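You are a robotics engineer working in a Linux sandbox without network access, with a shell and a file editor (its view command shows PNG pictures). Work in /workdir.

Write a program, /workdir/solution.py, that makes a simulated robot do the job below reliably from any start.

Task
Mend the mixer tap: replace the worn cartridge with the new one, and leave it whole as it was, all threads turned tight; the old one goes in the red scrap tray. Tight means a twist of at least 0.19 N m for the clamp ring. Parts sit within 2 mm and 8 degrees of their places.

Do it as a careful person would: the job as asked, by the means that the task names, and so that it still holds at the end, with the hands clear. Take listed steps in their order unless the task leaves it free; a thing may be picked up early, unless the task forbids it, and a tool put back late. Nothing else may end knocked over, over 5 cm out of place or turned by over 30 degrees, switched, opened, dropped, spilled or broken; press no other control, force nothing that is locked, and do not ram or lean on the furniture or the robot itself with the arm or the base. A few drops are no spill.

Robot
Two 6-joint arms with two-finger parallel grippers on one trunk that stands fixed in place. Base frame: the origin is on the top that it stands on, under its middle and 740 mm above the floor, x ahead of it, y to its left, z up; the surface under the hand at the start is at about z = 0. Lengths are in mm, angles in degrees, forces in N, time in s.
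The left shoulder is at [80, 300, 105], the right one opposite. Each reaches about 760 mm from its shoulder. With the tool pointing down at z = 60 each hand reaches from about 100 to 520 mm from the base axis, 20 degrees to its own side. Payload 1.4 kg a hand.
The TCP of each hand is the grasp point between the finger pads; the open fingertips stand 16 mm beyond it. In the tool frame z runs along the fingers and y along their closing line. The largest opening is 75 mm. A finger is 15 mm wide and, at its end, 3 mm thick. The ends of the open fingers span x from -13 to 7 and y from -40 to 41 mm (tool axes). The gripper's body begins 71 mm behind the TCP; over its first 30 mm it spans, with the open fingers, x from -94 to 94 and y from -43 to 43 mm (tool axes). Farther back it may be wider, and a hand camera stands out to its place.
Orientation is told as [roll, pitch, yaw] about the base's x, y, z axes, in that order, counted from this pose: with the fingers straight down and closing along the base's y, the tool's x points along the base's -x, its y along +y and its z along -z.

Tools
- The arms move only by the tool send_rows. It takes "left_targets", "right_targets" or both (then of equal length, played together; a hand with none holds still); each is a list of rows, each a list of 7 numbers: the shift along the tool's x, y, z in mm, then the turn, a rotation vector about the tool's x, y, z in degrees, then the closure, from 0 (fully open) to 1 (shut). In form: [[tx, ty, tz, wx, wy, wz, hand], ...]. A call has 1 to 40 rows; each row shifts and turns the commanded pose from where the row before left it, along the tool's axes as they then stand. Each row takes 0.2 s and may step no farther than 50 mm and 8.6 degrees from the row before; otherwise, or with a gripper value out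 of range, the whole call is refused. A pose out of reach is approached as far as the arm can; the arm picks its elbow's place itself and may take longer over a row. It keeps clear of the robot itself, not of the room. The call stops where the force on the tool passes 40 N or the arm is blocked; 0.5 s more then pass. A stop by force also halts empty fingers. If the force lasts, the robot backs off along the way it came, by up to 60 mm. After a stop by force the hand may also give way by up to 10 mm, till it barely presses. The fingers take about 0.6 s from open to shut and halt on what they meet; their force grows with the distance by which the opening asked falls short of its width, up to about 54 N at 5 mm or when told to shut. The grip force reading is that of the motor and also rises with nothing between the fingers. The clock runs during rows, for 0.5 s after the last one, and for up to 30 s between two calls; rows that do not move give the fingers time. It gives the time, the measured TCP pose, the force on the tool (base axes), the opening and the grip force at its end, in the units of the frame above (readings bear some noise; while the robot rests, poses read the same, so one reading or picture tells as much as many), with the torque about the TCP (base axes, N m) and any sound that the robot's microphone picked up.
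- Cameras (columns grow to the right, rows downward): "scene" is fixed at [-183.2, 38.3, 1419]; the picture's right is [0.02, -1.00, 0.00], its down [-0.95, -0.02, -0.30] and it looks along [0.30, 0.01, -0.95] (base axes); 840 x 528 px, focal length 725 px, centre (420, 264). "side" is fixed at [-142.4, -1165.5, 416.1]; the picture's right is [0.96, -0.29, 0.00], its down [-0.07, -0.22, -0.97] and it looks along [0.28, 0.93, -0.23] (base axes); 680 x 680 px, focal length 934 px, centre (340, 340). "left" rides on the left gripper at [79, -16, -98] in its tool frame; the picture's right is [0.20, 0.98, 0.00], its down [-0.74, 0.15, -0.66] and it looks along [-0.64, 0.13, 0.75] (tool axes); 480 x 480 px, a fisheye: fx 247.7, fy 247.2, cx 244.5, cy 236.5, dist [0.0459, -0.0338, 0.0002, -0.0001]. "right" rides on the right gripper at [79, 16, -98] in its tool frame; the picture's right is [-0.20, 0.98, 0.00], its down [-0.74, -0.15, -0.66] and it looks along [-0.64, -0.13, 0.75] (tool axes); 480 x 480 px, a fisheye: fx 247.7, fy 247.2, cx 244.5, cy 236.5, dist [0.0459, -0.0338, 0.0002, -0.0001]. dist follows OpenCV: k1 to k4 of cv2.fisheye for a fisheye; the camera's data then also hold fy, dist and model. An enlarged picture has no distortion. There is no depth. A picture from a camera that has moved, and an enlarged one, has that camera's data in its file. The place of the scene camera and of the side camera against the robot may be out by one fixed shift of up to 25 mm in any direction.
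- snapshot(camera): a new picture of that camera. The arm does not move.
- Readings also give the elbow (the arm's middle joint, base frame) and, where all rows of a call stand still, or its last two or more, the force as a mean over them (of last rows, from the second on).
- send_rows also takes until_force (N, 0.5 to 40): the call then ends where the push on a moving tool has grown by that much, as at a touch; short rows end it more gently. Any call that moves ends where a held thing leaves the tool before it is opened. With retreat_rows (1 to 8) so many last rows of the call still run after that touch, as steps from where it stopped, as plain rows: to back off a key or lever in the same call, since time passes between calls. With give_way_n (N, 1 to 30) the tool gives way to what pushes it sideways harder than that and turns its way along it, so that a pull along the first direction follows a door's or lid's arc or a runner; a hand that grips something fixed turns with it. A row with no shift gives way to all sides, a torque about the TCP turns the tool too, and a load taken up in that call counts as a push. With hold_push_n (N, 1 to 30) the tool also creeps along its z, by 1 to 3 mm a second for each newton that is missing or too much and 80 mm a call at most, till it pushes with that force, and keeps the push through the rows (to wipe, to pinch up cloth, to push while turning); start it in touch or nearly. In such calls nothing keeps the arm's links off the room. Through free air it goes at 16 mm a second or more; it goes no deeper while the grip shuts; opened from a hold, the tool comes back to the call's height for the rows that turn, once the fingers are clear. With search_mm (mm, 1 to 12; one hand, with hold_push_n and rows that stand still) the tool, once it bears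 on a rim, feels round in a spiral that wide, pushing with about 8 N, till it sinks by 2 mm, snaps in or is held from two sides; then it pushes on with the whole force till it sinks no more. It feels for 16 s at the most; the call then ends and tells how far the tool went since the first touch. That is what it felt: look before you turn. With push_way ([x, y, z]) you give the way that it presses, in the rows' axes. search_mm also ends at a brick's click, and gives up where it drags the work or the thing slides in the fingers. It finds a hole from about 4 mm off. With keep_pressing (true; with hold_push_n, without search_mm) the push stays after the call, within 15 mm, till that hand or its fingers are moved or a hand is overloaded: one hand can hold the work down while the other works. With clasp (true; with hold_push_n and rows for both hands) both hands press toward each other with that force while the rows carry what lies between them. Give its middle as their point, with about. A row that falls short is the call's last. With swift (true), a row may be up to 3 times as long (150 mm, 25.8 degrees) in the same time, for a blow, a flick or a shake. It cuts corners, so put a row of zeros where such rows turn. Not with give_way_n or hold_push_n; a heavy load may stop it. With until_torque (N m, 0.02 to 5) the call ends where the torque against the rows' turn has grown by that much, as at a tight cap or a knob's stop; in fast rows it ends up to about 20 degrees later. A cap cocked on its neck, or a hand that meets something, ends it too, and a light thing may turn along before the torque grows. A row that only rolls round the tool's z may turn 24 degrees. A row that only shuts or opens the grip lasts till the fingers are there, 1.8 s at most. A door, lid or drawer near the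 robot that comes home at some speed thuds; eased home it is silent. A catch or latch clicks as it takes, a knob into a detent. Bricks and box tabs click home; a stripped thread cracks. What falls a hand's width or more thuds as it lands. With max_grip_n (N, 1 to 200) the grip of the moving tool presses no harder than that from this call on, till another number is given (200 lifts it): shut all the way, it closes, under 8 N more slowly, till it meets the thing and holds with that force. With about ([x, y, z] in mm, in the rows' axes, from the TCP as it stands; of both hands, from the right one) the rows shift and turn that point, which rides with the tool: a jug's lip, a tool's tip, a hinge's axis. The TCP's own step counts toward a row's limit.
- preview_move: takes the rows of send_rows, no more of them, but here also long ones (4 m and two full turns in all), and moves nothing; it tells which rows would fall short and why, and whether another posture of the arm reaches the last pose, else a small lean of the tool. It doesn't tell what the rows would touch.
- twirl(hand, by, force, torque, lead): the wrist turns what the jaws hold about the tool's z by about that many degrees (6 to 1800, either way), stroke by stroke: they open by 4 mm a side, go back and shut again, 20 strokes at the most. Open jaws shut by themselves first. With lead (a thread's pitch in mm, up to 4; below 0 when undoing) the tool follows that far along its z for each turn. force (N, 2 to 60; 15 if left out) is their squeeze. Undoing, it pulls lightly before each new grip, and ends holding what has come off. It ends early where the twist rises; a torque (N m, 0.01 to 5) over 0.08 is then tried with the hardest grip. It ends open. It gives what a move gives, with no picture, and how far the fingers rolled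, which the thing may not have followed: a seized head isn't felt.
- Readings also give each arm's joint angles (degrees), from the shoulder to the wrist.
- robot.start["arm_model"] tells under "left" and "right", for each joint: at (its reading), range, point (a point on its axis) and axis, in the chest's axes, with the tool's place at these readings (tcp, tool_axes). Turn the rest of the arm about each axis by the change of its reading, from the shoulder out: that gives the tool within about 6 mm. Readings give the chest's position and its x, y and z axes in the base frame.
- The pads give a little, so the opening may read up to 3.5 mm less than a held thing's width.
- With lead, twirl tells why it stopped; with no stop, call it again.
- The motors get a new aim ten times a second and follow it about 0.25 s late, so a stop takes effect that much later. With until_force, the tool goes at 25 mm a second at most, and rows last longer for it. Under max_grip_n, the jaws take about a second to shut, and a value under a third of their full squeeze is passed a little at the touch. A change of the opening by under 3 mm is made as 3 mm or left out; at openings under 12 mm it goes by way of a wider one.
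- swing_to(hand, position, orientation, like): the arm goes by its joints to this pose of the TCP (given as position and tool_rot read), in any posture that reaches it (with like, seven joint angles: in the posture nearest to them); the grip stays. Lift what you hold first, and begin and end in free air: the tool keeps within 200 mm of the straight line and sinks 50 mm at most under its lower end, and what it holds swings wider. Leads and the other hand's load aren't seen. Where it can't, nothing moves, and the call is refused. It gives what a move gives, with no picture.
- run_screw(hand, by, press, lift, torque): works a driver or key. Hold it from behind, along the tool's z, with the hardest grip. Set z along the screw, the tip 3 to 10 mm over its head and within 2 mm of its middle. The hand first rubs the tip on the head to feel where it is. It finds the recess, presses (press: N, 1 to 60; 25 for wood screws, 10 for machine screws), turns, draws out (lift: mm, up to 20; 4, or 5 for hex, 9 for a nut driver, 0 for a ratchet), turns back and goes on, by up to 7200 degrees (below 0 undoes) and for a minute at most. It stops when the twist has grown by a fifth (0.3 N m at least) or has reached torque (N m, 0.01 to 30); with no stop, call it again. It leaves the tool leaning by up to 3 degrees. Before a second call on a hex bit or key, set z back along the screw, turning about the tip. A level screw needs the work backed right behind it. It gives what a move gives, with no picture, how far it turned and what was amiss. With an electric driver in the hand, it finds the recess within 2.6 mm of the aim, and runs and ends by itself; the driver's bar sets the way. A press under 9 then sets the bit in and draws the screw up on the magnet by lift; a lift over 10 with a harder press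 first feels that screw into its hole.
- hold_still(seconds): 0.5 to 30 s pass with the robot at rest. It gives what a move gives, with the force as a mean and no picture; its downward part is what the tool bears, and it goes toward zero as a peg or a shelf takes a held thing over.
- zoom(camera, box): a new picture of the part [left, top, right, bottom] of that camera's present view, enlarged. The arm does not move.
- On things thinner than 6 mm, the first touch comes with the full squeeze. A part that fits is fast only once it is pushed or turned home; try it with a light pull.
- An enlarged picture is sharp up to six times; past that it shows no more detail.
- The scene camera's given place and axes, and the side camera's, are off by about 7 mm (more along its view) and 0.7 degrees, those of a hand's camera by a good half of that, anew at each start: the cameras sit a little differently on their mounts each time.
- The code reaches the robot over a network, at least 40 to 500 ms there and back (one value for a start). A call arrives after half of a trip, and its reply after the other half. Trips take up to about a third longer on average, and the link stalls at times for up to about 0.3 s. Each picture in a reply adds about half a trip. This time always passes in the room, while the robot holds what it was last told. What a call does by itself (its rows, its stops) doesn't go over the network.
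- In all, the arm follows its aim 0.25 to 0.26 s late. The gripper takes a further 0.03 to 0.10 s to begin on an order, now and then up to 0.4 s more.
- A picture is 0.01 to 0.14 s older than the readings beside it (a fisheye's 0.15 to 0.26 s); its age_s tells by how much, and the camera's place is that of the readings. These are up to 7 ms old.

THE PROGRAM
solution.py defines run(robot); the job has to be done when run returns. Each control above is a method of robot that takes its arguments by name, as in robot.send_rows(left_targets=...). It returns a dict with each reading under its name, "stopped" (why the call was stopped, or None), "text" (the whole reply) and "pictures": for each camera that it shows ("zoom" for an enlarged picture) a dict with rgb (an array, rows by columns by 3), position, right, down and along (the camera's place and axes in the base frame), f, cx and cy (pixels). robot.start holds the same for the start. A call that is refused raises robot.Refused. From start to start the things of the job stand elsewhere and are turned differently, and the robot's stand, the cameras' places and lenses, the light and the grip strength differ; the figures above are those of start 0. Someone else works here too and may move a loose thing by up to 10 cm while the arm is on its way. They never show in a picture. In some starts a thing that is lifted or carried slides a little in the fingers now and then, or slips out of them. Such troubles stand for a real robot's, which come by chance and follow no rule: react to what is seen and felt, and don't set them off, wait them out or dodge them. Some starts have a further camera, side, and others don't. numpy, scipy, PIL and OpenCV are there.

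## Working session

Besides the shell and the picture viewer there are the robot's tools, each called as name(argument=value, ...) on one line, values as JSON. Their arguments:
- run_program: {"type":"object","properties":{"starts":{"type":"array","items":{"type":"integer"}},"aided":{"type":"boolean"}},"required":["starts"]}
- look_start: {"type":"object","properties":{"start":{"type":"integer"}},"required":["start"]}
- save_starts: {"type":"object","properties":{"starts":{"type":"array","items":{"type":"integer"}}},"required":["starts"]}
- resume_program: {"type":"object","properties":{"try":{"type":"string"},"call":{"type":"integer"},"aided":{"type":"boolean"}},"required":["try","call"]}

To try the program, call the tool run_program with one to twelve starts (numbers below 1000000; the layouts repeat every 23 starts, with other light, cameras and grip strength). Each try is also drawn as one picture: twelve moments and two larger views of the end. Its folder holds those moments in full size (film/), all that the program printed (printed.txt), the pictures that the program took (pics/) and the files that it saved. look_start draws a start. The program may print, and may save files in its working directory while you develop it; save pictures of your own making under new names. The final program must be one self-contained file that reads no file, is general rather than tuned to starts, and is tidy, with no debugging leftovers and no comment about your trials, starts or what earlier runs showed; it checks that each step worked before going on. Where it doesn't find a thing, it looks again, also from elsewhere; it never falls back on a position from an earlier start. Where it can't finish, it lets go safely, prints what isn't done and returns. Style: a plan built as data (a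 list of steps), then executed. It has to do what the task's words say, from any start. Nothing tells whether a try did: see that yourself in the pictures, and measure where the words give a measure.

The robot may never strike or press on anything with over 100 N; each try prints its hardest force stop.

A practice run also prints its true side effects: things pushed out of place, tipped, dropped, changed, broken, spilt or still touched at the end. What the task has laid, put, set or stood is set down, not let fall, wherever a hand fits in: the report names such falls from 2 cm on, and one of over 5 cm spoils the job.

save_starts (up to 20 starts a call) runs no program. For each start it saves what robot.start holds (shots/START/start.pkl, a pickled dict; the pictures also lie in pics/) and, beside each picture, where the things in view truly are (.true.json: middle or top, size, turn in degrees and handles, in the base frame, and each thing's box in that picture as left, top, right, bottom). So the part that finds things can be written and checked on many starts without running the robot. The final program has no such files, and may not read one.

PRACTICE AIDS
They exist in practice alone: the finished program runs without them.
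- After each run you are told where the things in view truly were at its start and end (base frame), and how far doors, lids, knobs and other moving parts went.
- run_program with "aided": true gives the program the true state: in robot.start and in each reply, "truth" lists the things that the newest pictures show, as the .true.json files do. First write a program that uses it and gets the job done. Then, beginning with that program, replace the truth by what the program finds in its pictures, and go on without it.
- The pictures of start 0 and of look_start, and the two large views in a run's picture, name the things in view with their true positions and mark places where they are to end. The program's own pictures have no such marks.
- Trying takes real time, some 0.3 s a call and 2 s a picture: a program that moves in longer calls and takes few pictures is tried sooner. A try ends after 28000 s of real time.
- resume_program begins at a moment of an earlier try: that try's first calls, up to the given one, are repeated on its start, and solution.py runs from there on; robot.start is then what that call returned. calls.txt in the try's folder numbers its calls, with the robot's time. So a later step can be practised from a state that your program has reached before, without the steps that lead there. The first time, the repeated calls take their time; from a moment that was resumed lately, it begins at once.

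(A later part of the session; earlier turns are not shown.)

View /workdir/v/a.jpg

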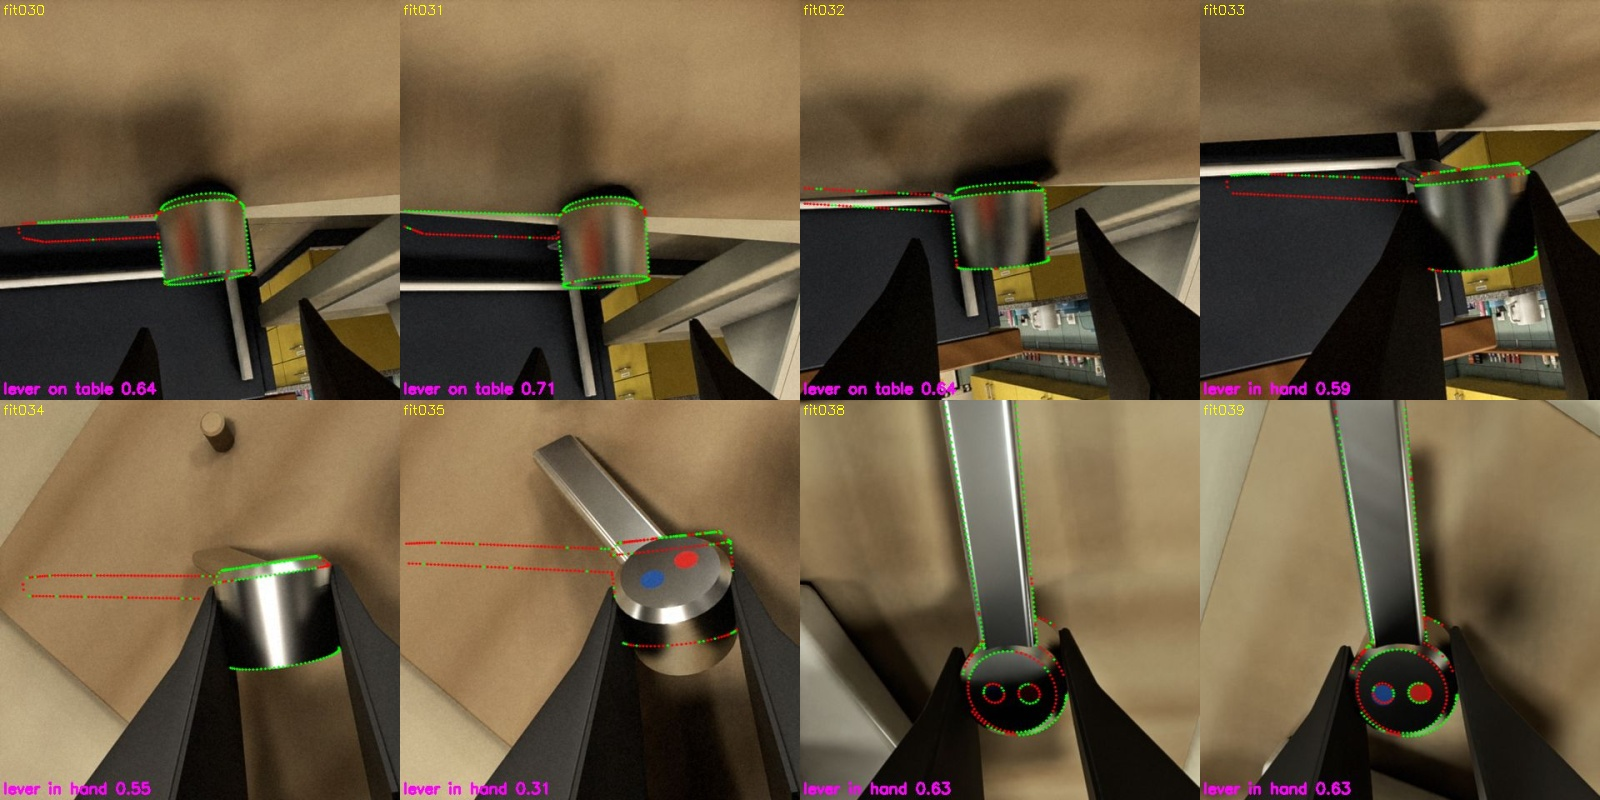

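```bash
cd /workdir && ls && ls src dev && wc -l src/*.py
```

```text
__pycache__
dev
pics
runs
shots
solution.py
src
src_025
start0
v
dev:
aided.py
b.sh
base.py
drop.py
e1.py
e10.py
e11.py
e12.py
e13.py
e14.py
e15.py
e16.py
e2.py
e3.py
e4.py
e5.py
e6.py
e7.py
e8.py
e9.py
geofit.py
hooks.py
kin.py
lg.sh
off.py
sheet.py
t1.py
t10.py
t11.py
t12.py
t13.py
t14.py
t15.py
t16.py
t17.py
t18.py
t19.py
t2.py
t20.py
t21.py
t22.py
t3.py
t4.py
t5.py
t6.py
t7.py
t8.py
t9.py
util.py
x.sh
xbase.py

src:
10_geometry.py
20_shapes.py
25_parts.py
30_fit.py
40_arm.py
50_bench.py
55_look.py
58_grips.py
60_job.py
   80 src/10_geometry.py
  132 src/20_shapes.py
  111 src/25_parts.py
  232 src/30_fit.py
  266 src/40_arm.py
  200 src/50_bench.py
  218 src/55_look.py
  116 src/58_grips.py
  405 src/60_job.py
 1760 total
```

```bash
cd /workdir && cat src/10_geometry.py src/20_shapes.py src/25_parts.py
```

```text
from dataclasses import dataclass
from functools import cached_property

import cv2
import numpy as np
from scipy.optimize import least_squares
from scipy.spatial.transform import Rotation

# ---------------------------------------------------------------- poses

X, Y, Z = np.eye(3)


def unit(v):
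    return v / (np.linalg.norm(v, axis=-1, keepdims=True) + 1e-12)


def turn(rotvec):
    return Rotation.from_rotvec(rotvec, degrees=True).as_matrix()


def rotvec(matrix):
    return Rotation.from_matrix(matrix).as_rotvec(degrees=True)


def wrap(angle, period=360.0):
    return (angle + period / 2) % period - period / 2


def bearing(v):
    return float(np.degrees(np.arctan2(v[1], v[0])))


def heading(angle):
    return np.array([np.cos(np.radians(angle)), np.sin(np.radians(angle)), 0.0])


class Pose:
    """A rigid placement: p in mm and R as a matrix."""

    def __init__(self, p=(0, 0, 0), R=None):
        self.p = np.array(p, float)
        self.R = np.eye(3) if R is None else np.array(R, float)

    def __mul__(self, other):
        return Pose(self.R @ other.p + self.p, self.R @ other.R)

    def __call__(self, points):
        return np.asarray(points, float) @ self.R.T + self.p

    @property
    def inv(self):
        return Pose(-self.R.T @ self.p, self.R.T)

    @property
    def yaw(self):
        return bearing(self.R[:, 0])

    @property
    def lean(self):
        return float(np.degrees(np.arccos(np.clip(self.R[2, 2], -1, 1))))

    def shifted(self, by):
        return Pose(self.p + by, self.R)

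    def nudged(self, twist):
        return Pose(self.p + twist[:3], turn(twist[3:]) @ self.R)

    def twist_to(self, other):
        return np.r_[other.p - self.p, rotvec(other.R @ self.R.T)]


def upright(p, yaw=0.0):
    return Pose(p, turn(Z * yaw))


def raised(z, yaw=0.0):
    return upright(Z * z, yaw)


# ---------------------------------------------------------------- shapes and their outlines

def stroke(a, b, pitch):
    """Points and tangents along a straight edge."""
    n = max(2, int(np.linalg.norm(b - a) / pitch))
    return a + np.outer((np.arange(n) + 0.5) / n, b - a), np.tile(unit(b - a), (n, 1))


class Solid:
    """A shape placed by at, within the box from low to high of its own frame."""
    SAMPLES = np.linspace(0.02, 0.98, 14) ** 1.5

    def __init__(self, at, low, high):
        self.at, self.back, self.low, self.high = at, at.inv, np.array(low, float), np.array(high, float)

    def hides(self, points, eye, margin):
        """Which points it hides from the eye, when grown by a margin."""
        points = self.back(points)
        way = unit(self.back(eye) - points) + 1e-9
        ends = np.array([self.low - margin - points, self.high + margin - points]) / way
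        enter, leave = np.maximum(ends.min(axis=0).max(axis=1), 0.6), ends.max(axis=0).min(axis=1)
        met = leave > enter
        if met.any():
            steps = enter[met, None] + (leave - enter)[met, None] * self.SAMPLES
            met[met] = self.holds(points[met, None] + way[met, None] * steps[..., None], margin).any(axis=1)
        return met


class Lathe(Solid):
    """A turned solid: outer and inner are (radius, height) profiles from the bottom up."""

    def __init__(self, outer, inner=(), lines=(), plain=(), at=Pose()):
        self.outer, self.inner = np.array(outer, float), np.array(inner, float)
        self.circles = [c for c in (*outer, *inner, *lines) if c not in plain]
        r = self.outer[:, 0].max()
        super().__init__(at, (-r, -r, outer[0][1]), (r, r, outer[-1][1]))

    def edges(self, eye, pitch):
        eye, found = self.back(eye), []
        for r, z in self.circles:
            n = max(20, int(2 * np.pi * r / pitch))
            a = np.arange(n) * 2 * np.pi / n
            found.append((np.c_[r * np.cos(a), r * np.sin(a), np.full(n, z)], np.c_[-np.sin(a), np.cos(a), 0 * a]))
        for (r0, z0), (r1, z1) in zip(self.outer, self.outer[1:]):
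            if z1 - z0 < 1.5:
                continue
            c = (r0 + (r1 - r0) / (z1 - z0) * (eye[2] - z0)) / (np.hypot(eye[0], eye[1]) + 1e-9)
            for side in (-1, 1) if abs(c) < 1 else ():
                out = heading(bearing(eye) + side * np.degrees(np.arccos(c)))
                found.append(stroke(out * r0 + Z * z0, out * r1 + Z * z1, pitch))
        return [(self.at(p), t @ self.at.R.T) for p, t in found]

    def holds(self, points, margin):
        r, z = np.hypot(points[..., 0], points[..., 1]), points[..., 2]
        inside = r < np.interp(z, self.outer[:, 1], self.outer[:, 0]) + margin
        if len(self.inner):
            inside &= r > np.interp(z, self.inner[:, 1], self.inner[:, 0]) - margin
        return inside


class Box(Solid):
    """A box with rounded edges; creases tells whether edges inside its outline show."""

    def __init__(self, size, at, rounding, creases=True):
        self.half, self.rounding, self.creases = np.array(size) / 2, rounding, creases
        super().__init__(at, -self.half, self.half)

    def edges(self, eye, pitch):
        eye, core, found = self.back(eye), self.half - self.rounding, []
        for along, u, v in ((X, Y, Z), (Y, Z, X), (Z, X, Y)):
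            for n1, n2 in ((u, v), (u, -v), (-u, v), (-u, -v)):
                mid = (n1 + n2) * core
                a, b = (eye - mid) @ n1, (eye - mid) @ n2
                if a * b < 0:
                    out = unit(n1 * abs(b) + n2 * abs(a))
                elif a > 0 and self.creases:
                    out = unit(n1 + n2)
                else:
                    continue
                mid = mid + out * self.rounding
                found.append(stroke(mid - along * core, mid + along * core, pitch))
        return [(self.at(p), t @ self.at.R.T) for p, t in found]

    def holds(self, points, margin):
        beyond = np.abs(points) - (self.half - self.rounding)
        return np.linalg.norm(np.maximum(beyond, 0), axis=-1) < self.rounding + margin


class Finger(Solid):
    """A gripper finger in the tool frame; sections are (z, far x, near x, inner y, outer y) from root to tip."""

    def __init__(self, sections, side, width):
        self.sections, self.side, self.pad = np.array(sections, float), side, width / 2
        z, far, near, face, back = self.sections.T
        ys = sorted(side * (self.pad + y) for y in (face.min(), back.max()))
        super().__init__(Pose(), (far.min(), ys[0], z.min()), (near.max(), ys[1], z.max()))

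    def edges(self, eye, pitch):
        z, far, near, face, back = self.sections[1:].T
        inner = np.c_[far, self.side * (self.pad + face), z]
        outer = np.c_[near, self.side * (self.pad + back), z]
        corners = [*inner, np.r_[near[-1], inner[-1, 1:]], *outer[::-1]]
        return [stroke(a, b, pitch) for a, b in zip(corners, corners[1:])]

    def holds(self, points, margin):
        x, y, z = points[..., 0], points[..., 1] * self.side - self.pad, points[..., 2]
        far, near, face, back = (np.interp(z, self.sections[:, 0], self.sections[:, k]) for k in (1, 2, 3, 4))
        return (x > far - margin) & (x < near + margin) & (y > face - margin) & (y < back + margin) & (margin > 0)


def rod(a, b, radius):
    a, b = np.array(a, float), np.array(b, float)
    length, way = np.linalg.norm(b - a), unit(b - a)
    ends = [(radius, 0), (radius, length)]
    return Lathe(ends, plain=ends, at=Pose(a, np.c_[np.cross(Y, way), Y, way]))


class Placed:
    """Shapes set at a pose."""

    def __init__(self, shapes, at):
        self.shapes, self.at, self.back = shapes, at, at.inv

    def edges(self, eye, pitch):
        eye = self.back(eye)
        return [(self.at(p), t @ self.at.R.T) for s in self.shapes for p, t in s.edges(eye, pitch)]

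    def hides(self, points, eye, margin):
        points, eye = self.back(points), self.back(eye)
        return np.any([shape.hides(points, eye, margin) for shape in self.shapes], axis=0)


# ---------------------------------------------------------------- the parts (mm; z up from each part's foot)
# The tap's x runs along its spout, the lever's along its blade, a cartridge's along the slot in its foot.

def dot(y):
    return Lathe([(2.95, -0.01), (2.95, 0)], plain=[(2.95, -0.01)], at=Pose((0, y, 24.2)))


BOARD_TOP, PLATE_TOP, TRAY_FLOOR = 8.0, 24.3, 4.0
BODY = [Box((123.8, 150, 24.3), raised(12.15), 4.5, creases=False),
        Lathe([(28, 24.3), (28, 26.5), (25.5, 29), (25.6, 86.7), (25.35, 88.3), (18.07, 88.31), (18.07, 99.15), (17.25, 100)],
              inner=[(0, 78), (16.1, 78.01), (16.1, 100)], plain=[(0, 78), (16.1, 78.01), (18.07, 88.31)]),
        rod((20, 0, 51.8), (85, 0, 63.5), 10.1),
        Box((26.8, 3.7, 8), raised(78), 0.3, creases=False)]
CARTRIDGE = [Lathe([(14.15, 0), (14.5, 4.7), (14.53, 33.05), (13.5, 34.1), (10.05, 34.11), (10.05, 42.1), (9, 43.1)],
                   lines=[(14.53, 6.9), (14.53, 9.95), (14.53, 24), (14.53, 30)]),
             Box((9.08, 9.08, 20), raised(50.1), 1.2)]
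RING = [Lathe([(21.77, 0), (21.77, 25.3), (21.4, 25.8)], inner=[(18.3, 0), (18.3, 21.8), (11.04, 21.81), (11.04, 25.8)],
              plain=[(18.3, 21.8), (11.04, 21.81)])]
DOME = [Lathe([(25.5, 0), (25.5, 30), (22.5, 33)], inner=[(23, 0), (23, 30), (12, 30.01), (12, 33)], plain=[(23, 30)])]
LEVER = [Lathe([(15, 0), (15, 21.5), (12.5, 24.15)]),
         Box((60, 14, 5), Pose((39.6, 0, 23.5), turn(Y * -8)), 1.0, creases=False), dot(5), dot(-5)]
FINGER = [(-71, -50, 5.5, 1.8, 35), (-30, -48.1, 5.3, 1.8, 15.7), (-10.1, -31, 5.1, 0.95, 7.6), (16.6, -8.1, 5.1, -0.15, 2.7)]
TRAY = [Box((110, 90, 28), raised(14), 2.0, creases=False)]
BOARD = [Box((300, 560, BOARD_TOP), raised(BOARD_TOP / 2), 0.5, creases=False)]
RED, BLUE = 0, 2
ANY_WAY = tuple(range(0, 360, 15))


def fingers(width):
    return [Finger(FINGER, side, width) for side in (1, -1)]


def all_round(pose, step=8.0, span=360):
    return [raised(0, yaw) * pose for yaw in np.arange(0, span, step)]


@dataclass(eq=False)
class Thing:
    name: str
    shapes: list
    radius: float
    height: float
    rests: list          # the upright poses in which it can stand on a level top
    place: str = "lost"  # "tap", "hand", "table" or "lost"
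    pose: Pose = None    # in the frame of its place; of a lost thing, where it was last
    tint: tuple = None   # a colour channel, and whether the thing is strongly of that colour


@dataclass
class Clasp:
    """A way to hold a fallen part: where, across which directions, how wide, and between which leans of the part."""
    point: np.ndarray
    across: list
    width: float
    leans: tuple = (0, 180)


@dataclass(eq=False)
class Part(Thing):
    seat: float = 0.0    # height of its foot in the whole tap
    mouth: float = 0.0   # height of its foot where it first meets a close fit
    entry: float = 0.0   # height of its foot where it is clear of the rest of the tap
    pinch: float = 0.0   # where the fingers hold it, above its foot
    width: float = 0.0   # its width there
    facings: tuple = (0,)    # its own bearings along which the fingers may point
    spins: tuple = ANY_WAY   # turns that leave it as it was
    blade: float = 0.0   # how far it stands out along its x
    snaps: bool = False  # whether it goes home with a snap
    tips: tuple = ()     # (roll, pitch) of the ways in which it can lie when it has fallen
    clasps: tuple = ()

    def balls(self):
        """Balls (x, y, z, radius) that cover it."""
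        stack = [(0, 0, z, self.radius) for z in np.linspace(12, self.height - 12, 3)]
        return np.array(stack + [(x, 0, self.height, 9) for x in np.arange(20, self.blade, 15)])

    def resting(self, R):
        """The pose with this attitude in which it touches the level z = 0, with its middle over the origin."""
        points = np.concatenate([p for p, _ in Placed(self.shapes, Pose(R=R)).edges(1e4 * (X + Y / 3), 2)])
        return Pose((*-R[:2, 2] * self.height / 2, -points[:, 2].min()), R)

    def lyings(self):
        """Every pose in which it can rest on a level top."""
        tipped = [self.resting(turn(Y * pitch) @ turn(X * roll)) for roll, pitch in self.tips]
        return self.rests + [p for pose in tipped for p in all_round(pose, 12, 360 if self.blade or pose.lean < 170 else 1)]


def waist(height, width):
    return [Clasp(Z * height, [heading(a) for a in range(0, 360, 10)], width)]


def tap_parts():
    cartridge = dict(shapes=CARTRIDGE, radius=15, height=60, rests=[Pose()], seat=78, mouth=100, entry=100, pinch=55,
                     width=9, facings=(0, 90, 180, 270), spins=(0, 180), tips=[(90, 0)], clasps=waist(22, 29))
    tube = dict(rests=[Pose()], entry=138, pinch=14, tips=[(90, 0), (180, 0)])
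    flat = turn(Y * -8) @ Z
    parts = {
        "worn": Part("worn cartridge", **cartridge, tint=(BLUE, False)),
        "ring": Part("clamp ring", RING, 22, 26, **tube, seat=90.3, mouth=100, width=43.5, clasps=waist(13, 43.5)),
        "dome": Part("dome cover", DOME, 26, 33, **tube, seat=88.3, mouth=116, width=51, clasps=waist(16, 51), snaps=True),
        "lever": Part("lever", LEVER, 15, 26, all_round(Pose()), seat=122, mouth=138, entry=138, pinch=12.5, width=30,
                      facings=(162, 171, 180, 189, 198), spins=(0,), blade=70, snaps=True,
                      tips=[(90, 6.6), (-90, 6.6), (180, -4.2), (0, 24.7)],
                      clasps=[Clasp(Z * 13, [Y, -Y], 30, (0, 50)), Clasp(Z * 10, [X, -X], 30, (130, 180)),
                              Clasp(np.array([33, 0, 22.6]), [flat, -flat], 5, (50, 130))]),
    }
    for part in parts.values():
        part.place, part.pose = "tap", raised(part.seat)
    return {**parts, "new": Part("new cartridge", **cartridge, tint=(BLUE, True))}
```

```bash
cd /workdir && cat src/30_fit.py src/40_arm.py
```

```text
# ---------------------------------------------------------------- fitting shapes to pictures

CAMERA_AXES = ("right", "down", "along")


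def camera_pose(picture):
    return Pose(picture["position"], Rotation.from_matrix(np.array([picture[k] for k in CAMERA_AXES]).T).as_matrix())


class View:
    """One picture with its camera."""
    BINS = 12

    def __init__(self, picture, shift=0.0):
        self.rgb = np.asarray(picture["rgb"])
        self.eye = np.array(picture["position"], float) + shift
        self.axes = np.array([picture[k] for k in CAMERA_AXES], float)
        self.f = np.array([picture["f"], picture.get("fy", picture["f"])], float)
        self.centre = np.array([picture["cx"], picture["cy"]], float) - 0.5
        self.dist = np.array(picture["dist"]) if picture.get("model") == "fisheye" else None
        self.size = np.array(self.rgb.shape[1::-1])

    def _bend(self, angle):
        return angle * (1 + sum(k * angle ** (2 * i + 2) for i, k in enumerate(self.dist)))

    def pixel(self, points):
        c = (np.asarray(points, float) - self.eye) @ self.axes.T
        if self.dist is None:
            return self.centre + self.f * c[..., :2] / np.maximum(c[..., 2:], 1e-3)
        r = np.linalg.norm(c[..., :2], axis=-1, keepdims=True) + 1e-9
        return self.centre + self.f * c[..., :2] / r * self._bend(np.arctan2(r, c[..., 2:]))

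    def ray(self, pixels):
        q = (np.asarray(pixels, float) - self.centre) / self.f
        if self.dist is not None:
            r = np.linalg.norm(q, axis=-1, keepdims=True) + 1e-9
            angles = np.linspace(0, 1.4, 400)
            q = q / r * np.tan(np.interp(r, self._bend(angles), angles))
        return unit(np.concatenate([q, np.ones_like(q[..., :1])], axis=-1) @ self.axes)

    def on_level(self, pixels, z):
        ray = self.ray(pixels)
        return self.eye + ray * (z - self.eye[2]) / np.minimum(ray[..., 2:], -1e-3)

    def shows(self, pixels, border=3):
        inside = ((pixels > border) & (pixels < self.size - 1 - border)).all(axis=-1)
        if self.dist is not None:
            inside &= np.linalg.norm(pixels - self.centre, axis=-1) < 1.06 * self.f[0]
        return inside

    def colours(self, pixels):
        u = np.asarray(pixels, np.float32).reshape(-1, pixels.shape[-2], 2)
        found = cv2.remap(self.smooth, u[..., 0], u[..., 1], cv2.INTER_CUBIC, borderMode=cv2.BORDER_REPLICATE)
        return found.reshape(*pixels.shape[:-1], 3)

    def scale(self, point):
        """Pixels per mm at a point."""
        ray = unit(point - self.eye)
        a = unit(np.cross(ray, self.axes[0]))
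        ends = self.pixel(np.array([point + a, point + np.cross(ray, a)])) - self.pixel(point)
        return float(np.linalg.norm(ends, axis=1).mean())

    @cached_property
    def smooth(self):
        return cv2.GaussianBlur(self.rgb.astype(np.float32), (0, 0), 0.8)

    @cached_property
    def slopes(self):
        """Every pixel's edge strength and direction."""
        soft = cv2.GaussianBlur(self.smooth, (0, 0), 0.7)
        gx, gy = (cv2.Scharr(soft, cv2.CV_32F, a, 1 - a) / 32 for a in (1, 0))
        xx, yy, xy = (np.einsum("ijk,ijk->ij", a, b) for a, b in ((gx, gx), (gy, gy), (gx, gy)))
        return np.sqrt((xx + yy + np.hypot(xx - yy, 2 * xy)) / 2), np.arctan2(2 * xy, xx - yy) / 2

    @cached_property
    def faint(self):
        """The least edge strength that stands out from the grain."""
        return max(2.5, 2.5 * float(np.percentile(self.slopes[0][self.smooth[..., 1] > 20], 35)))

    @cached_property
    def gaps(self):
        """For each edge direction, every pixel's distance to the nearest such edge."""
        strength, angle = self.slopes
        dx, dy = ((16 * strength * f(angle)).astype(np.int16) for f in (np.cos, np.sin))
        edge = cv2.Canny(dx, dy, 16 * self.faint, 32 * self.faint, L2gradient=True) > 0
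        blank = np.ones((self.BINS, *edge.shape), np.uint8)
        blank[:, edge] = np.abs(wrap(np.degrees(angle[edge]) - 180 * np.arange(self.BINS)[:, None] / self.BINS, 180)) > 18
        return np.array([cv2.distanceTransform(layer, cv2.DIST_L2, 3) for layer in blank])


class Outline:
    """The visible edge points of a placed model in one view, and how they move with its pose."""

    def __init__(self, view, shapes, pose, screens, spacing):
        model = Placed(shapes, pose)
        self.view, self.scale = view, view.scale(pose.p)
        parts = [(p, t, np.full(len(p), i)) for i, shape in enumerate(shapes)
                 for p, t in Placed([shape], pose).edges(view.eye, max(0.6, spacing / self.scale))]
        points, tangents, part = (np.concatenate(a) for a in zip(*parts))
        keep = view.shows(view.pixel(points))
        keep[keep] = ~model.hides(points[keep], view.eye, -0.12)
        for screen in screens:
            keep[keep] = ~screen.hides(points[keep], view.eye, 0.8)
        self.points, self.part, self.keep = points[keep], part[keep], keep
        self.at = view.pixel(self.points)
        rate = np.stack([(view.pixel(self.points + 0.01 * e) - self.at) / 0.01 for e in (X, Y, Z)], axis=-1)
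        along = unit(np.einsum("nij,nj->ni", rate, tangents[keep]))
        self.normal = np.c_[-along[:, 1], along[:, 0]]
        spin = np.stack([np.cross(e, self.points - pose.p) for e in (X, Y, Z)], axis=-1) * np.pi / 180
        self.rate = np.concatenate([rate, rate @ spin], axis=-1)
        self.across = np.einsum("ni,nij->nj", self.normal, self.rate)

    def gaps(self, twists):
        """Distance of each point from a like edge, for each of many twists."""
        bins = np.round(np.arctan2(self.normal[:, 1], self.normal[:, 0]) / np.pi * View.BINS).astype(int) % View.BINS
        u, v = (np.clip(self.at[:, k] + twists @ self.rate[:, k].T + 0.5, 0, self.view.size[k] - 1).astype(int)
                for k in (0, 1))
        return self.view.gaps[bins, v, u]

    def offsets(self, reach):
        """How far along its normal the nearest edge lies from each point (nan for none)."""
        if not len(self.at):
            return np.zeros(0)
        steps = np.arange(-reach - 1, reach + 1.01, 0.5)
        along = np.c_[self.normal[:, 1], -self.normal[:, 0]]
        line = self.at[:, None] + self.normal[:, None] * steps[:, None]
        profile = np.mean([self.view.colours(line + k * along[:, None]) for k in (-1.3, 0, 1.3)], axis=0)
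        slope = np.linalg.norm(profile[:, 2:] - profile[:, :-2], axis=-1)
        a, b, c = slope[:, :-2], slope[:, 1:-1], slope[:, 2:]
        peak = (b >= a) & (b > c) & (b > self.view.faint)
        where = steps[2:-2] + 0.25 * (a - c) / np.minimum(a - 2 * b + c, -1e-6)
        merit = np.where(peak, np.sqrt(b) * np.exp(-(where / reach) ** 2 * 2), 0)
        best = merit.argmax(axis=1)
        rows = np.arange(len(best))
        return np.where(merit[rows, best] > 0, where[rows, best], np.nan)


def doubt(pose, shift, lean=0.0, spin=0.0, sway=0.0, pivot=None, axes=np.eye(3)):
    """Covariance of a pose: shift and lean along and about the axes, spin about its own z, sway about a pivot."""
    spread = np.zeros((6, 10))
    spread[:3, :3] = axes * shift
    spread[3:, 3:6] = axes * lean
    spread[3:, 6] = pose.R[:, 2] * spin
    if sway:
        spread[3:, 7:] = np.eye(3) * sway
        spread[:3, 7:] = np.cross(np.eye(3), pose.p - pivot).T * np.radians(sway)
    return spread @ spread.T + 1e-6 * np.eye(6)


class Fit:
    """A pose found in pictures, with the share of its edges that were seen (all, and shape by shape)."""

    def __init__(self, pose, cov, outlines, count):
        self.pose, self.cov, self.outlines = pose, cov, outlines
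        met = np.concatenate([np.abs(o.offsets(3)) < max(1.0, 0.22 * o.scale) for o in outlines])
        part = np.concatenate([o.part for o in outlines])
        self.points = len(met)
        self.share = float(met.sum() / (len(met) + 5))
        self.shares = [float(met[part == i].sum() / ((part == i).sum() + 1)) for i in range(count)]


def search_pose(views, shapes, pose, cov, screens, rng):
    """Cross-entropy search for the pose whose outline lies on the pictures' edges."""
    centre, weight = pose, np.linalg.inv(cov)
    mean, spread = np.zeros(6), cov
    for stage in range(12):
        if stage % 4 == 0:
            anchor = mean
            outlines = [Outline(v, shapes, centre.nudged(anchor), screens, 9) for v in views]
            outlines = [o for o in outlines if len(o.at)]
            if not outlines:
                return pose
        twists = mean + rng.standard_normal((900 if stage else 3000, 6)) @ np.linalg.cholesky(spread).T
        merit = -0.5 * np.einsum("ni,ij,nj->n", twists, weight, twists)
        for o in outlines:
            blur = max(1.2, 0.45 * np.sqrt(np.einsum("ni,ij,nj->", o.across, spread, o.across) / len(o.at)))
            merit += 0.6 * (1 / (1 + (o.gaps(twists - anchor) / blur) ** 2)).sum(axis=1)
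        elite = twists[np.argsort(-merit)[:70]]
        mean = elite.mean(axis=0)
        spread = 0.8 * np.cov(elite.T) + 0.2 * spread
    return centre.nudged(mean)


def refine_pose(views, shapes, pose, expected, cov, screens):
    """Robust least squares on the edges nearest to the outline."""
    weight = np.linalg.inv(cov)
    for reach in (4, 3, 2.5):
        outlines = [Outline(v, shapes, pose, screens, 5) for v in views]
        across = np.concatenate([o.across for o in outlines])
        miss = np.concatenate([o.offsets(reach) for o in outlines])
        noise = np.concatenate([np.full(len(o.at), max(0.5, 0.1 * o.scale)) for o in outlines])
        seen = np.isfinite(miss)
        across, miss, noise, twist = across[seen], miss[seen], noise[seen], np.zeros(6)
        for _ in range(6):
            trust = 0.15 / (noise ** 2 + ((miss - across @ twist) * 2.5 / reach) ** 2)
            normal = across.T @ (across * trust[:, None]) + weight
            twist = np.linalg.solve(normal, across.T @ (miss * trust) + weight @ pose.twist_to(expected))
        pose = pose.nudged(twist)
    return Fit(pose, np.linalg.inv(normal), [Outline(v, shapes, pose, screens, 5) for v in views], len(shapes))


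def fit_pose(views, shapes, expected, cov, screens=(), tries=2, near=None):
    """The best fit about an expected pose; near is a rough fit from which to start."""
    rng = np.random.default_rng(0)
    start, spread = expected, cov
    if near:
        start, spread = near.pose, np.linalg.inv(np.linalg.inv(near.cov) / 25 + np.linalg.inv(cov))
    best = refine_pose(views, shapes, start, expected, cov, screens)
    for _ in range(0 if near and best.share > 0.8 else tries):
        fit = refine_pose(views, shapes, search_pose(views, shapes, start, spread, screens, rng), expected, cov, screens)
        best = max(best, fit, key=lambda f: f.share)
        if best.share > 0.8:
            break
    return best


def sweep(view, shapes, poses, reach, slack, screens):
    """Slide each pose by up to reach in x and y; gives (merit, pose) where its outline lies best on edges."""
    steps = np.arange(-reach, reach + slack, slack)
    twists = np.zeros((len(steps) ** 2, 6))
    twists[:, :2] = np.stack(np.meshgrid(steps, steps), axis=-1).reshape(-1, 2)
    found = []
    for pose in poses:
        outline = Outline(view, shapes, pose, screens, 3 * slack * view.scale(pose.p))
        if len(outline.at) > 20:
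            merit = (1 / (1 + (outline.gaps(twists) / max(1.2, slack * outline.scale)) ** 2)).sum(axis=1)
            moved = outline.at.mean(axis=0) + outline.rate.mean(axis=0) @ twists[merit.argmax()]
            middle = outline.points.mean(axis=0)
            found.append((merit.max() / (len(outline.at) + 10), pose.shifted(view.on_level(moved, middle[2]) - view.on_level(outline.at.mean(axis=0), middle[2]))))
    return sorted(found, key=lambda pair: -pair[0])


# ---------------------------------------------------------------- one arm

DOWN = np.diag([-1.0, 1.0, -1.0])
HAND = Pose((1.3, 0.9, -3.7))           # the fingers' frame in the TCP's
PINCH = np.array([-4.0, 0.0, 10.0])     # the spot between the pads that holds a part
FULL_OPENING = 75.0
OUT_OF_REACH = "a pose is out of reach"


def attitude(azimuth, tilt):
    """The tool with its closing line level and its fingers tilted from straight down toward the azimuth."""
    return turn(Z * azimuth) @ turn(Y * -tilt) @ DOWN


def pinching(point, R):
    return Pose(point - R @ PINCH, R)


class Kinematics:
    JOINTS = [0, 1, 3, 4, 5, 6]

    def __init__(self, start, side):
        model = start["arm_model"][side]
        chest = Pose(start["chest position"], np.array(start["chest axes"]).T)
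        self.rest, self.limits, points, axes = (np.array(model[k])[self.JOINTS] for k in ("at", "range", "point", "axis"))
        self.points, self.axes = chest(points), unit(axes @ chest.R.T)
        self.tool = chest * Pose(model["tcp"], Rotation.from_matrix(np.array(model["tool_axes"]).T).as_matrix()) * HAND
        self.foot = self.points[0] * (1, 1, 0)

    def chain(self, q):
        """The hand's pose, and each joint's place and axis."""
        link, points, axes = Pose(), [], []
        for point, axis, R in zip(self.points, self.axes, turn(self.axes * (q - self.rest)[:, None])):
            points.append(link(point))
            axes.append(link.R @ axis)
            link = link * Pose(point - R @ point, R)
        return link * self.tool, np.array(points), np.array(axes)

    def solve(self, pose):
        """Joint angles for a pose, and whether they reach it."""
        azimuth = bearing(pose.p - self.foot)
        spin = wrap(bearing(pose.R[:, 1]) - 90 - azimuth)
        q = np.array([azimuth * self.axes[0, 2], 0, 105, 60, 90, spin * np.sign(self.axes[5, 2])])
        for _ in range(25):
            tool, points, axes = self.chain(q)
            miss = tool.twist_to(pose)
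            if np.abs(miss).max() < 0.02:
                return q, True
            rate = np.r_[np.cross(axes, tool.p - points).T * np.pi / 180, axes.T]
            step = np.linalg.solve(rate.T @ rate + 1e-3 * np.eye(6), rate.T @ miss)
            q = q + step * min(1.0, 25 / np.abs(step).max())
        return q, False


class Arm:
    """Moves one hand and takes its pictures, allowing for the errors of its joints and its camera."""
    SHAKE = (4.0, -3.2, 2.5, -1.9, 1.3, -0.8, 0.4, 0.0)
    OFFSET_DOUBT = (0.4, 0.6, 0.8, 3.0, 3.0, 4.0)

    def __init__(self, robot, side):
        self.robot, self.side = robot, side
        self.joints = Kinematics(robot.start, side)
        self.closure = 0.0
        self.offsets, self.drift = np.zeros(6), np.zeros(3)
        self.sag = np.zeros(6)   # by how much the joints come to rest short of their aim
        self.mount, self.snapped = Pose(), False
        self.take(robot.start)
        self.home, self.aim, self.aim_known = self.angles, self.angles, False
        self.lens = robot.start["pictures"][side]
        self.camera = self.read.inv * camera_pose(self.lens)

    def listen(self, reply):
        self.snapped |= any(line.startswith("heard") and "snap" in line for line in reply["text"].splitlines())
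        return reply

    def take(self, reply):
        self.reply = self.listen(reply)
        R = Rotation.from_euler("xyz", self.reading("tool_rot"), degrees=True).as_matrix()
        self.width = float(self.reading("grip_width"))
        self.note(Pose(self.reading("position"), R @ DOWN) * HAND)

    def note(self, read):
        """Keep the hand's pose as read, the joint angles for it, and where the hand then truly is."""
        self.read, self.angles = read, self.joints.solve(read)[0]
        self.tool = self.pose_at(self.angles)

    def reading(self, name):
        return np.array(self.reply[f"{self.side}_{name}"], float)

    def azimuth(self, point):
        return bearing(point - self.joints.foot)

    def pose_at(self, angles):
        return self.joints.chain(angles + self.offsets)[0].shifted(self.drift)

    def solve(self, pose):
        """The joint readings at a pose, and by how many degrees they keep from their ends (below 0: out of reach)."""
        q, reached = self.joints.solve(pose.shifted(-self.drift))
        q, limits = q - self.offsets, self.joints.limits
        return q, float(np.minimum(q - limits[:, 0], limits[:, 1] - q).min()) if reached else -90.0

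    def angles_for(self, pose):
        return self.solve(pose)[0] + self.sag

    def margin(self, pose):
        return self.solve(pose)[1]

    def lifted(self, pose, level):
        """The pose raised to a level, and leant outward as far as the wrist needs there."""
        axis = np.cross(heading(self.azimuth(pose.p)), Z)
        poses = (pose.nudged(np.r_[0, 0, level - pose.p[2], axis * lean]) for lean in range(0, 60, 3))
        return next((p for p in poses if self.margin(p) > 2), pose)

    def learn(self, sightings, guess):
        """Find the joints' offsets from (angles, pose in the hand's frame) of one upright thing of known height.

        Gives the thing's pose and the worst misfit."""
        def drift(x):
            return self.joints.chain(self.home)[0].p - self.joints.chain(self.home + x[:6])[0].p + Z * x[8]

        def thing(x):
            return guess.nudged(np.r_[x[6:8], 0, 0, 0, x[9]])

        def misses(x):
            target = thing(x).shifted(-drift(x))
            seen = np.array([target.twist_to(self.joints.chain(q + x[:6])[0] * pose) for q, pose in sightings])
            return np.r_[np.ravel(seen / (0.5, 0.5, 0.5, 0.2, 0.2, 0.3)), x / (*self.OFFSET_DOUBT, 40, 40, 3, 30)]

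        best = least_squares(misses, np.zeros(10), loss="soft_l1")
        self.offsets, self.drift = best.x[:6], drift(best.x)
        self.note(self.read)
        return thing(best.x), float(np.abs(best.fun[:-10]).max())

    # ---- moving

    @property
    def goal(self):
        return self.pose_at(self.aim - self.sag)

    def rows(self, path):
        poses = [self.joints.chain(q)[0] * HAND.inv for q in (self.aim, *path)]
        rows = []
        for a, b in zip(poses, poses[1:]):
            twist = a.twist_to(b)
            n = int(1 + max(np.linalg.norm(twist[:3]) / 45, np.linalg.norm(twist[3:]) / 8.4))
            for k in range(n):
                step = a.nudged(twist * k / n).inv * a.nudged(twist * (k + 1) / n)
                rows.append([float(v) for v in (*step.p, *rotvec(step.R), self.closure)])
        return rows

    def play(self, path, shake=False, **options):
        """Command the joints through these angles; tells why the move ended early, if it did."""
        rows = self.rows(path + self.shaken(self.pose_at(path[-1] - self.sag)) if shake else path)
        for first in range(0, len(rows), 40):
            self.take(self.robot.send_rows(**{f"{self.side}_targets": rows[first:first + 40]}, **options))
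            stopped = self.reply["stopped"] or ("hand out of reach" in self.reply["text"] and OUT_OF_REACH)
            if stopped:
                self.aim, self.aim_known = self.angles, False
                return stopped
        self.aim = path[-1]
        if shake:
            self.sag = np.clip(0.2 * self.sag + 0.8 * (self.aim - self.angles), -1.5, 1.5)
        return None

    def reaches(self, *poses):
        """Whether the arm can take up these poses without meeting the robot itself."""
        route = [self.angles_for(pose) for pose in poses]
        tcps = [self.joints.chain(q)[0] * HAND.inv for q in (*np.linspace(self.aim, route[0], 5), *route[1:])]
        steps = [a.inv * b for a, b in zip(tcps, tcps[1:])]
        rows = [[float(v) for v in (*step.p, *rotvec(step.R), self.closure)] for step in steps]
        return "would meet" not in self.robot.preview_move(**{f"{self.side}_targets": rows})["text"]

    def reset_aim(self):
        """Rows count from the commanded pose, which a stop leaves unknown: command an absolute one. Needs free air."""
        tcp = self.read * HAND.inv
        aim, attitude_now = self.angles, Rotation.from_matrix(tcp.R @ DOWN).as_euler("xyz", degrees=True)
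        self.take(self.robot.swing_to(hand=self.side, position=tcp.p.tolist(), orientation=attitude_now.tolist(),
                                      like=self.reading("joint angles").tolist()))
        self.aim, self.aim_known = aim, not self.reply["stopped"]

    def shaken(self, pose):
        """A dying shake about a pose, which frees the joints from their friction."""
        way = turn(Z * self.azimuth(pose.p)) @ np.array([1.0, 0.5, 0.6])
        return [self.angles_for(pose.nudged(np.r_[way, 0, 0, 0.15] * a)) for a in self.SHAKE]

    def follow(self, poses, **options):
        return self.play([*map(self.angles_for, poses)], **options)

    def line(self, goal, pace=12.0, **options):
        """Go straight to a pose, by so many mm a row."""
        start = self.goal
        twist = start.twist_to(goal)
        n = int(1 + max(np.linalg.norm(twist[:3]) / pace, np.linalg.norm(twist[3:]) / 4))
        return self.follow([start.nudged(twist * k / n) for k in range(1, n + 1)], **options)

    def swing(self, route, pace):
        """The joint angles of a gentle move through these joint angles, by about so many mm a row."""
        path = [self.aim]
        for b in route:
            a = path[-1]
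            n = int(1 + max(np.linalg.norm(self.pose_at(b).p - self.pose_at(a).p) / pace, np.abs(b - a).sum() / 7))
            share = np.linspace(0, 1, n + 1)[1:]
            path += [a + (b - a) * s for s in 0.35 * (1 - np.cos(np.pi * share)) + 0.3 * share]
        return path

    def grip(self, opening):
        self.closure = float(np.clip(1 - opening / FULL_OPENING, 0, 1))
        self.play([self.aim] * 3)

    def balls(self, width):
        """Balls (x, y, z, radius) that cover the hand and its camera at an opening."""
        camera, finger = self.camera.p, []
        for z in (16, 3, -10, -20, -30, -45, -60):
            far, near, face, back = (np.interp(z, *np.array(FINGER).T[[0, k]]) for k in (1, 2, 3, 4))
            finger += [(x, side * (width / 2 + (face + back) / 2), z, max(1.5, (back - face) / 2))
                       for x in np.linspace(far, near, 2 + int((near - far) / 14)) for side in (1, -1)]
        return np.array(finger + [(-25, side * 22, -82, 24) for side in (1, -1)]
                        + [(-44, 0, -90, 42), (-82, 0, -80, 28), (-44, 0, -150, 45), (40, camera[1] / 2, -112, 16),
                           (*(camera + (6, 0, -8)), 24)])

    # ---- looking

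    def view_of(self, picture):
        """A picture with its camera put where it is believed to be now."""
        camera = self.tool * self.mount.inv * self.camera
        return View({**picture, "position": camera.p, **dict(zip(CAMERA_AXES, camera.R.T))})

    def fresh_view(self, picture):
        self.note(camera_pose(picture) * self.camera.inv)
        return self.view_of(picture)

    def snapshot(self):
        return self.fresh_view(self.listen(self.robot.snapshot(camera=self.side))["pictures"][self.side])

    def zoom(self, centre, radius):
        """An enlarged picture of a ball."""
        box = frame(self.view_of(self.lens), centre, radius)
        return self.fresh_view(self.listen(self.robot.zoom(camera=self.side, box=box))["pictures"]["zoom"])

    def fingers(self):
        return Placed(fingers(self.width), self.tool)


class Overhead:
    """The fixed camera over the table; shift is by how much its given place is out."""

    def __init__(self, robot):
        self.robot, self.shift = robot, np.zeros(3)

    def snapshot(self):
        return View(self.robot.snapshot(camera="scene")["pictures"]["scene"], self.shift)

    def zoom(self, centre, radius):
        whole = View(self.robot.start["pictures"]["scene"], self.shift)
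        if 2 * radius * whole.scale(centre) > 0.8 * whole.size.min():
            return self.snapshot()
        return View(self.robot.zoom(camera="scene", box=frame(whole, centre, radius))["pictures"]["zoom"], self.shift)


def frame(view, centre, radius):
    """The box in a view around a ball."""
    half = np.clip(radius * view.scale(centre), view.size.min() / 14, view.size.min() / 2 - 1)
    middle = np.clip(view.pixel(centre), half, view.size - half)
    return [int(v) for v in (*(middle - half), *(middle + half))]
```

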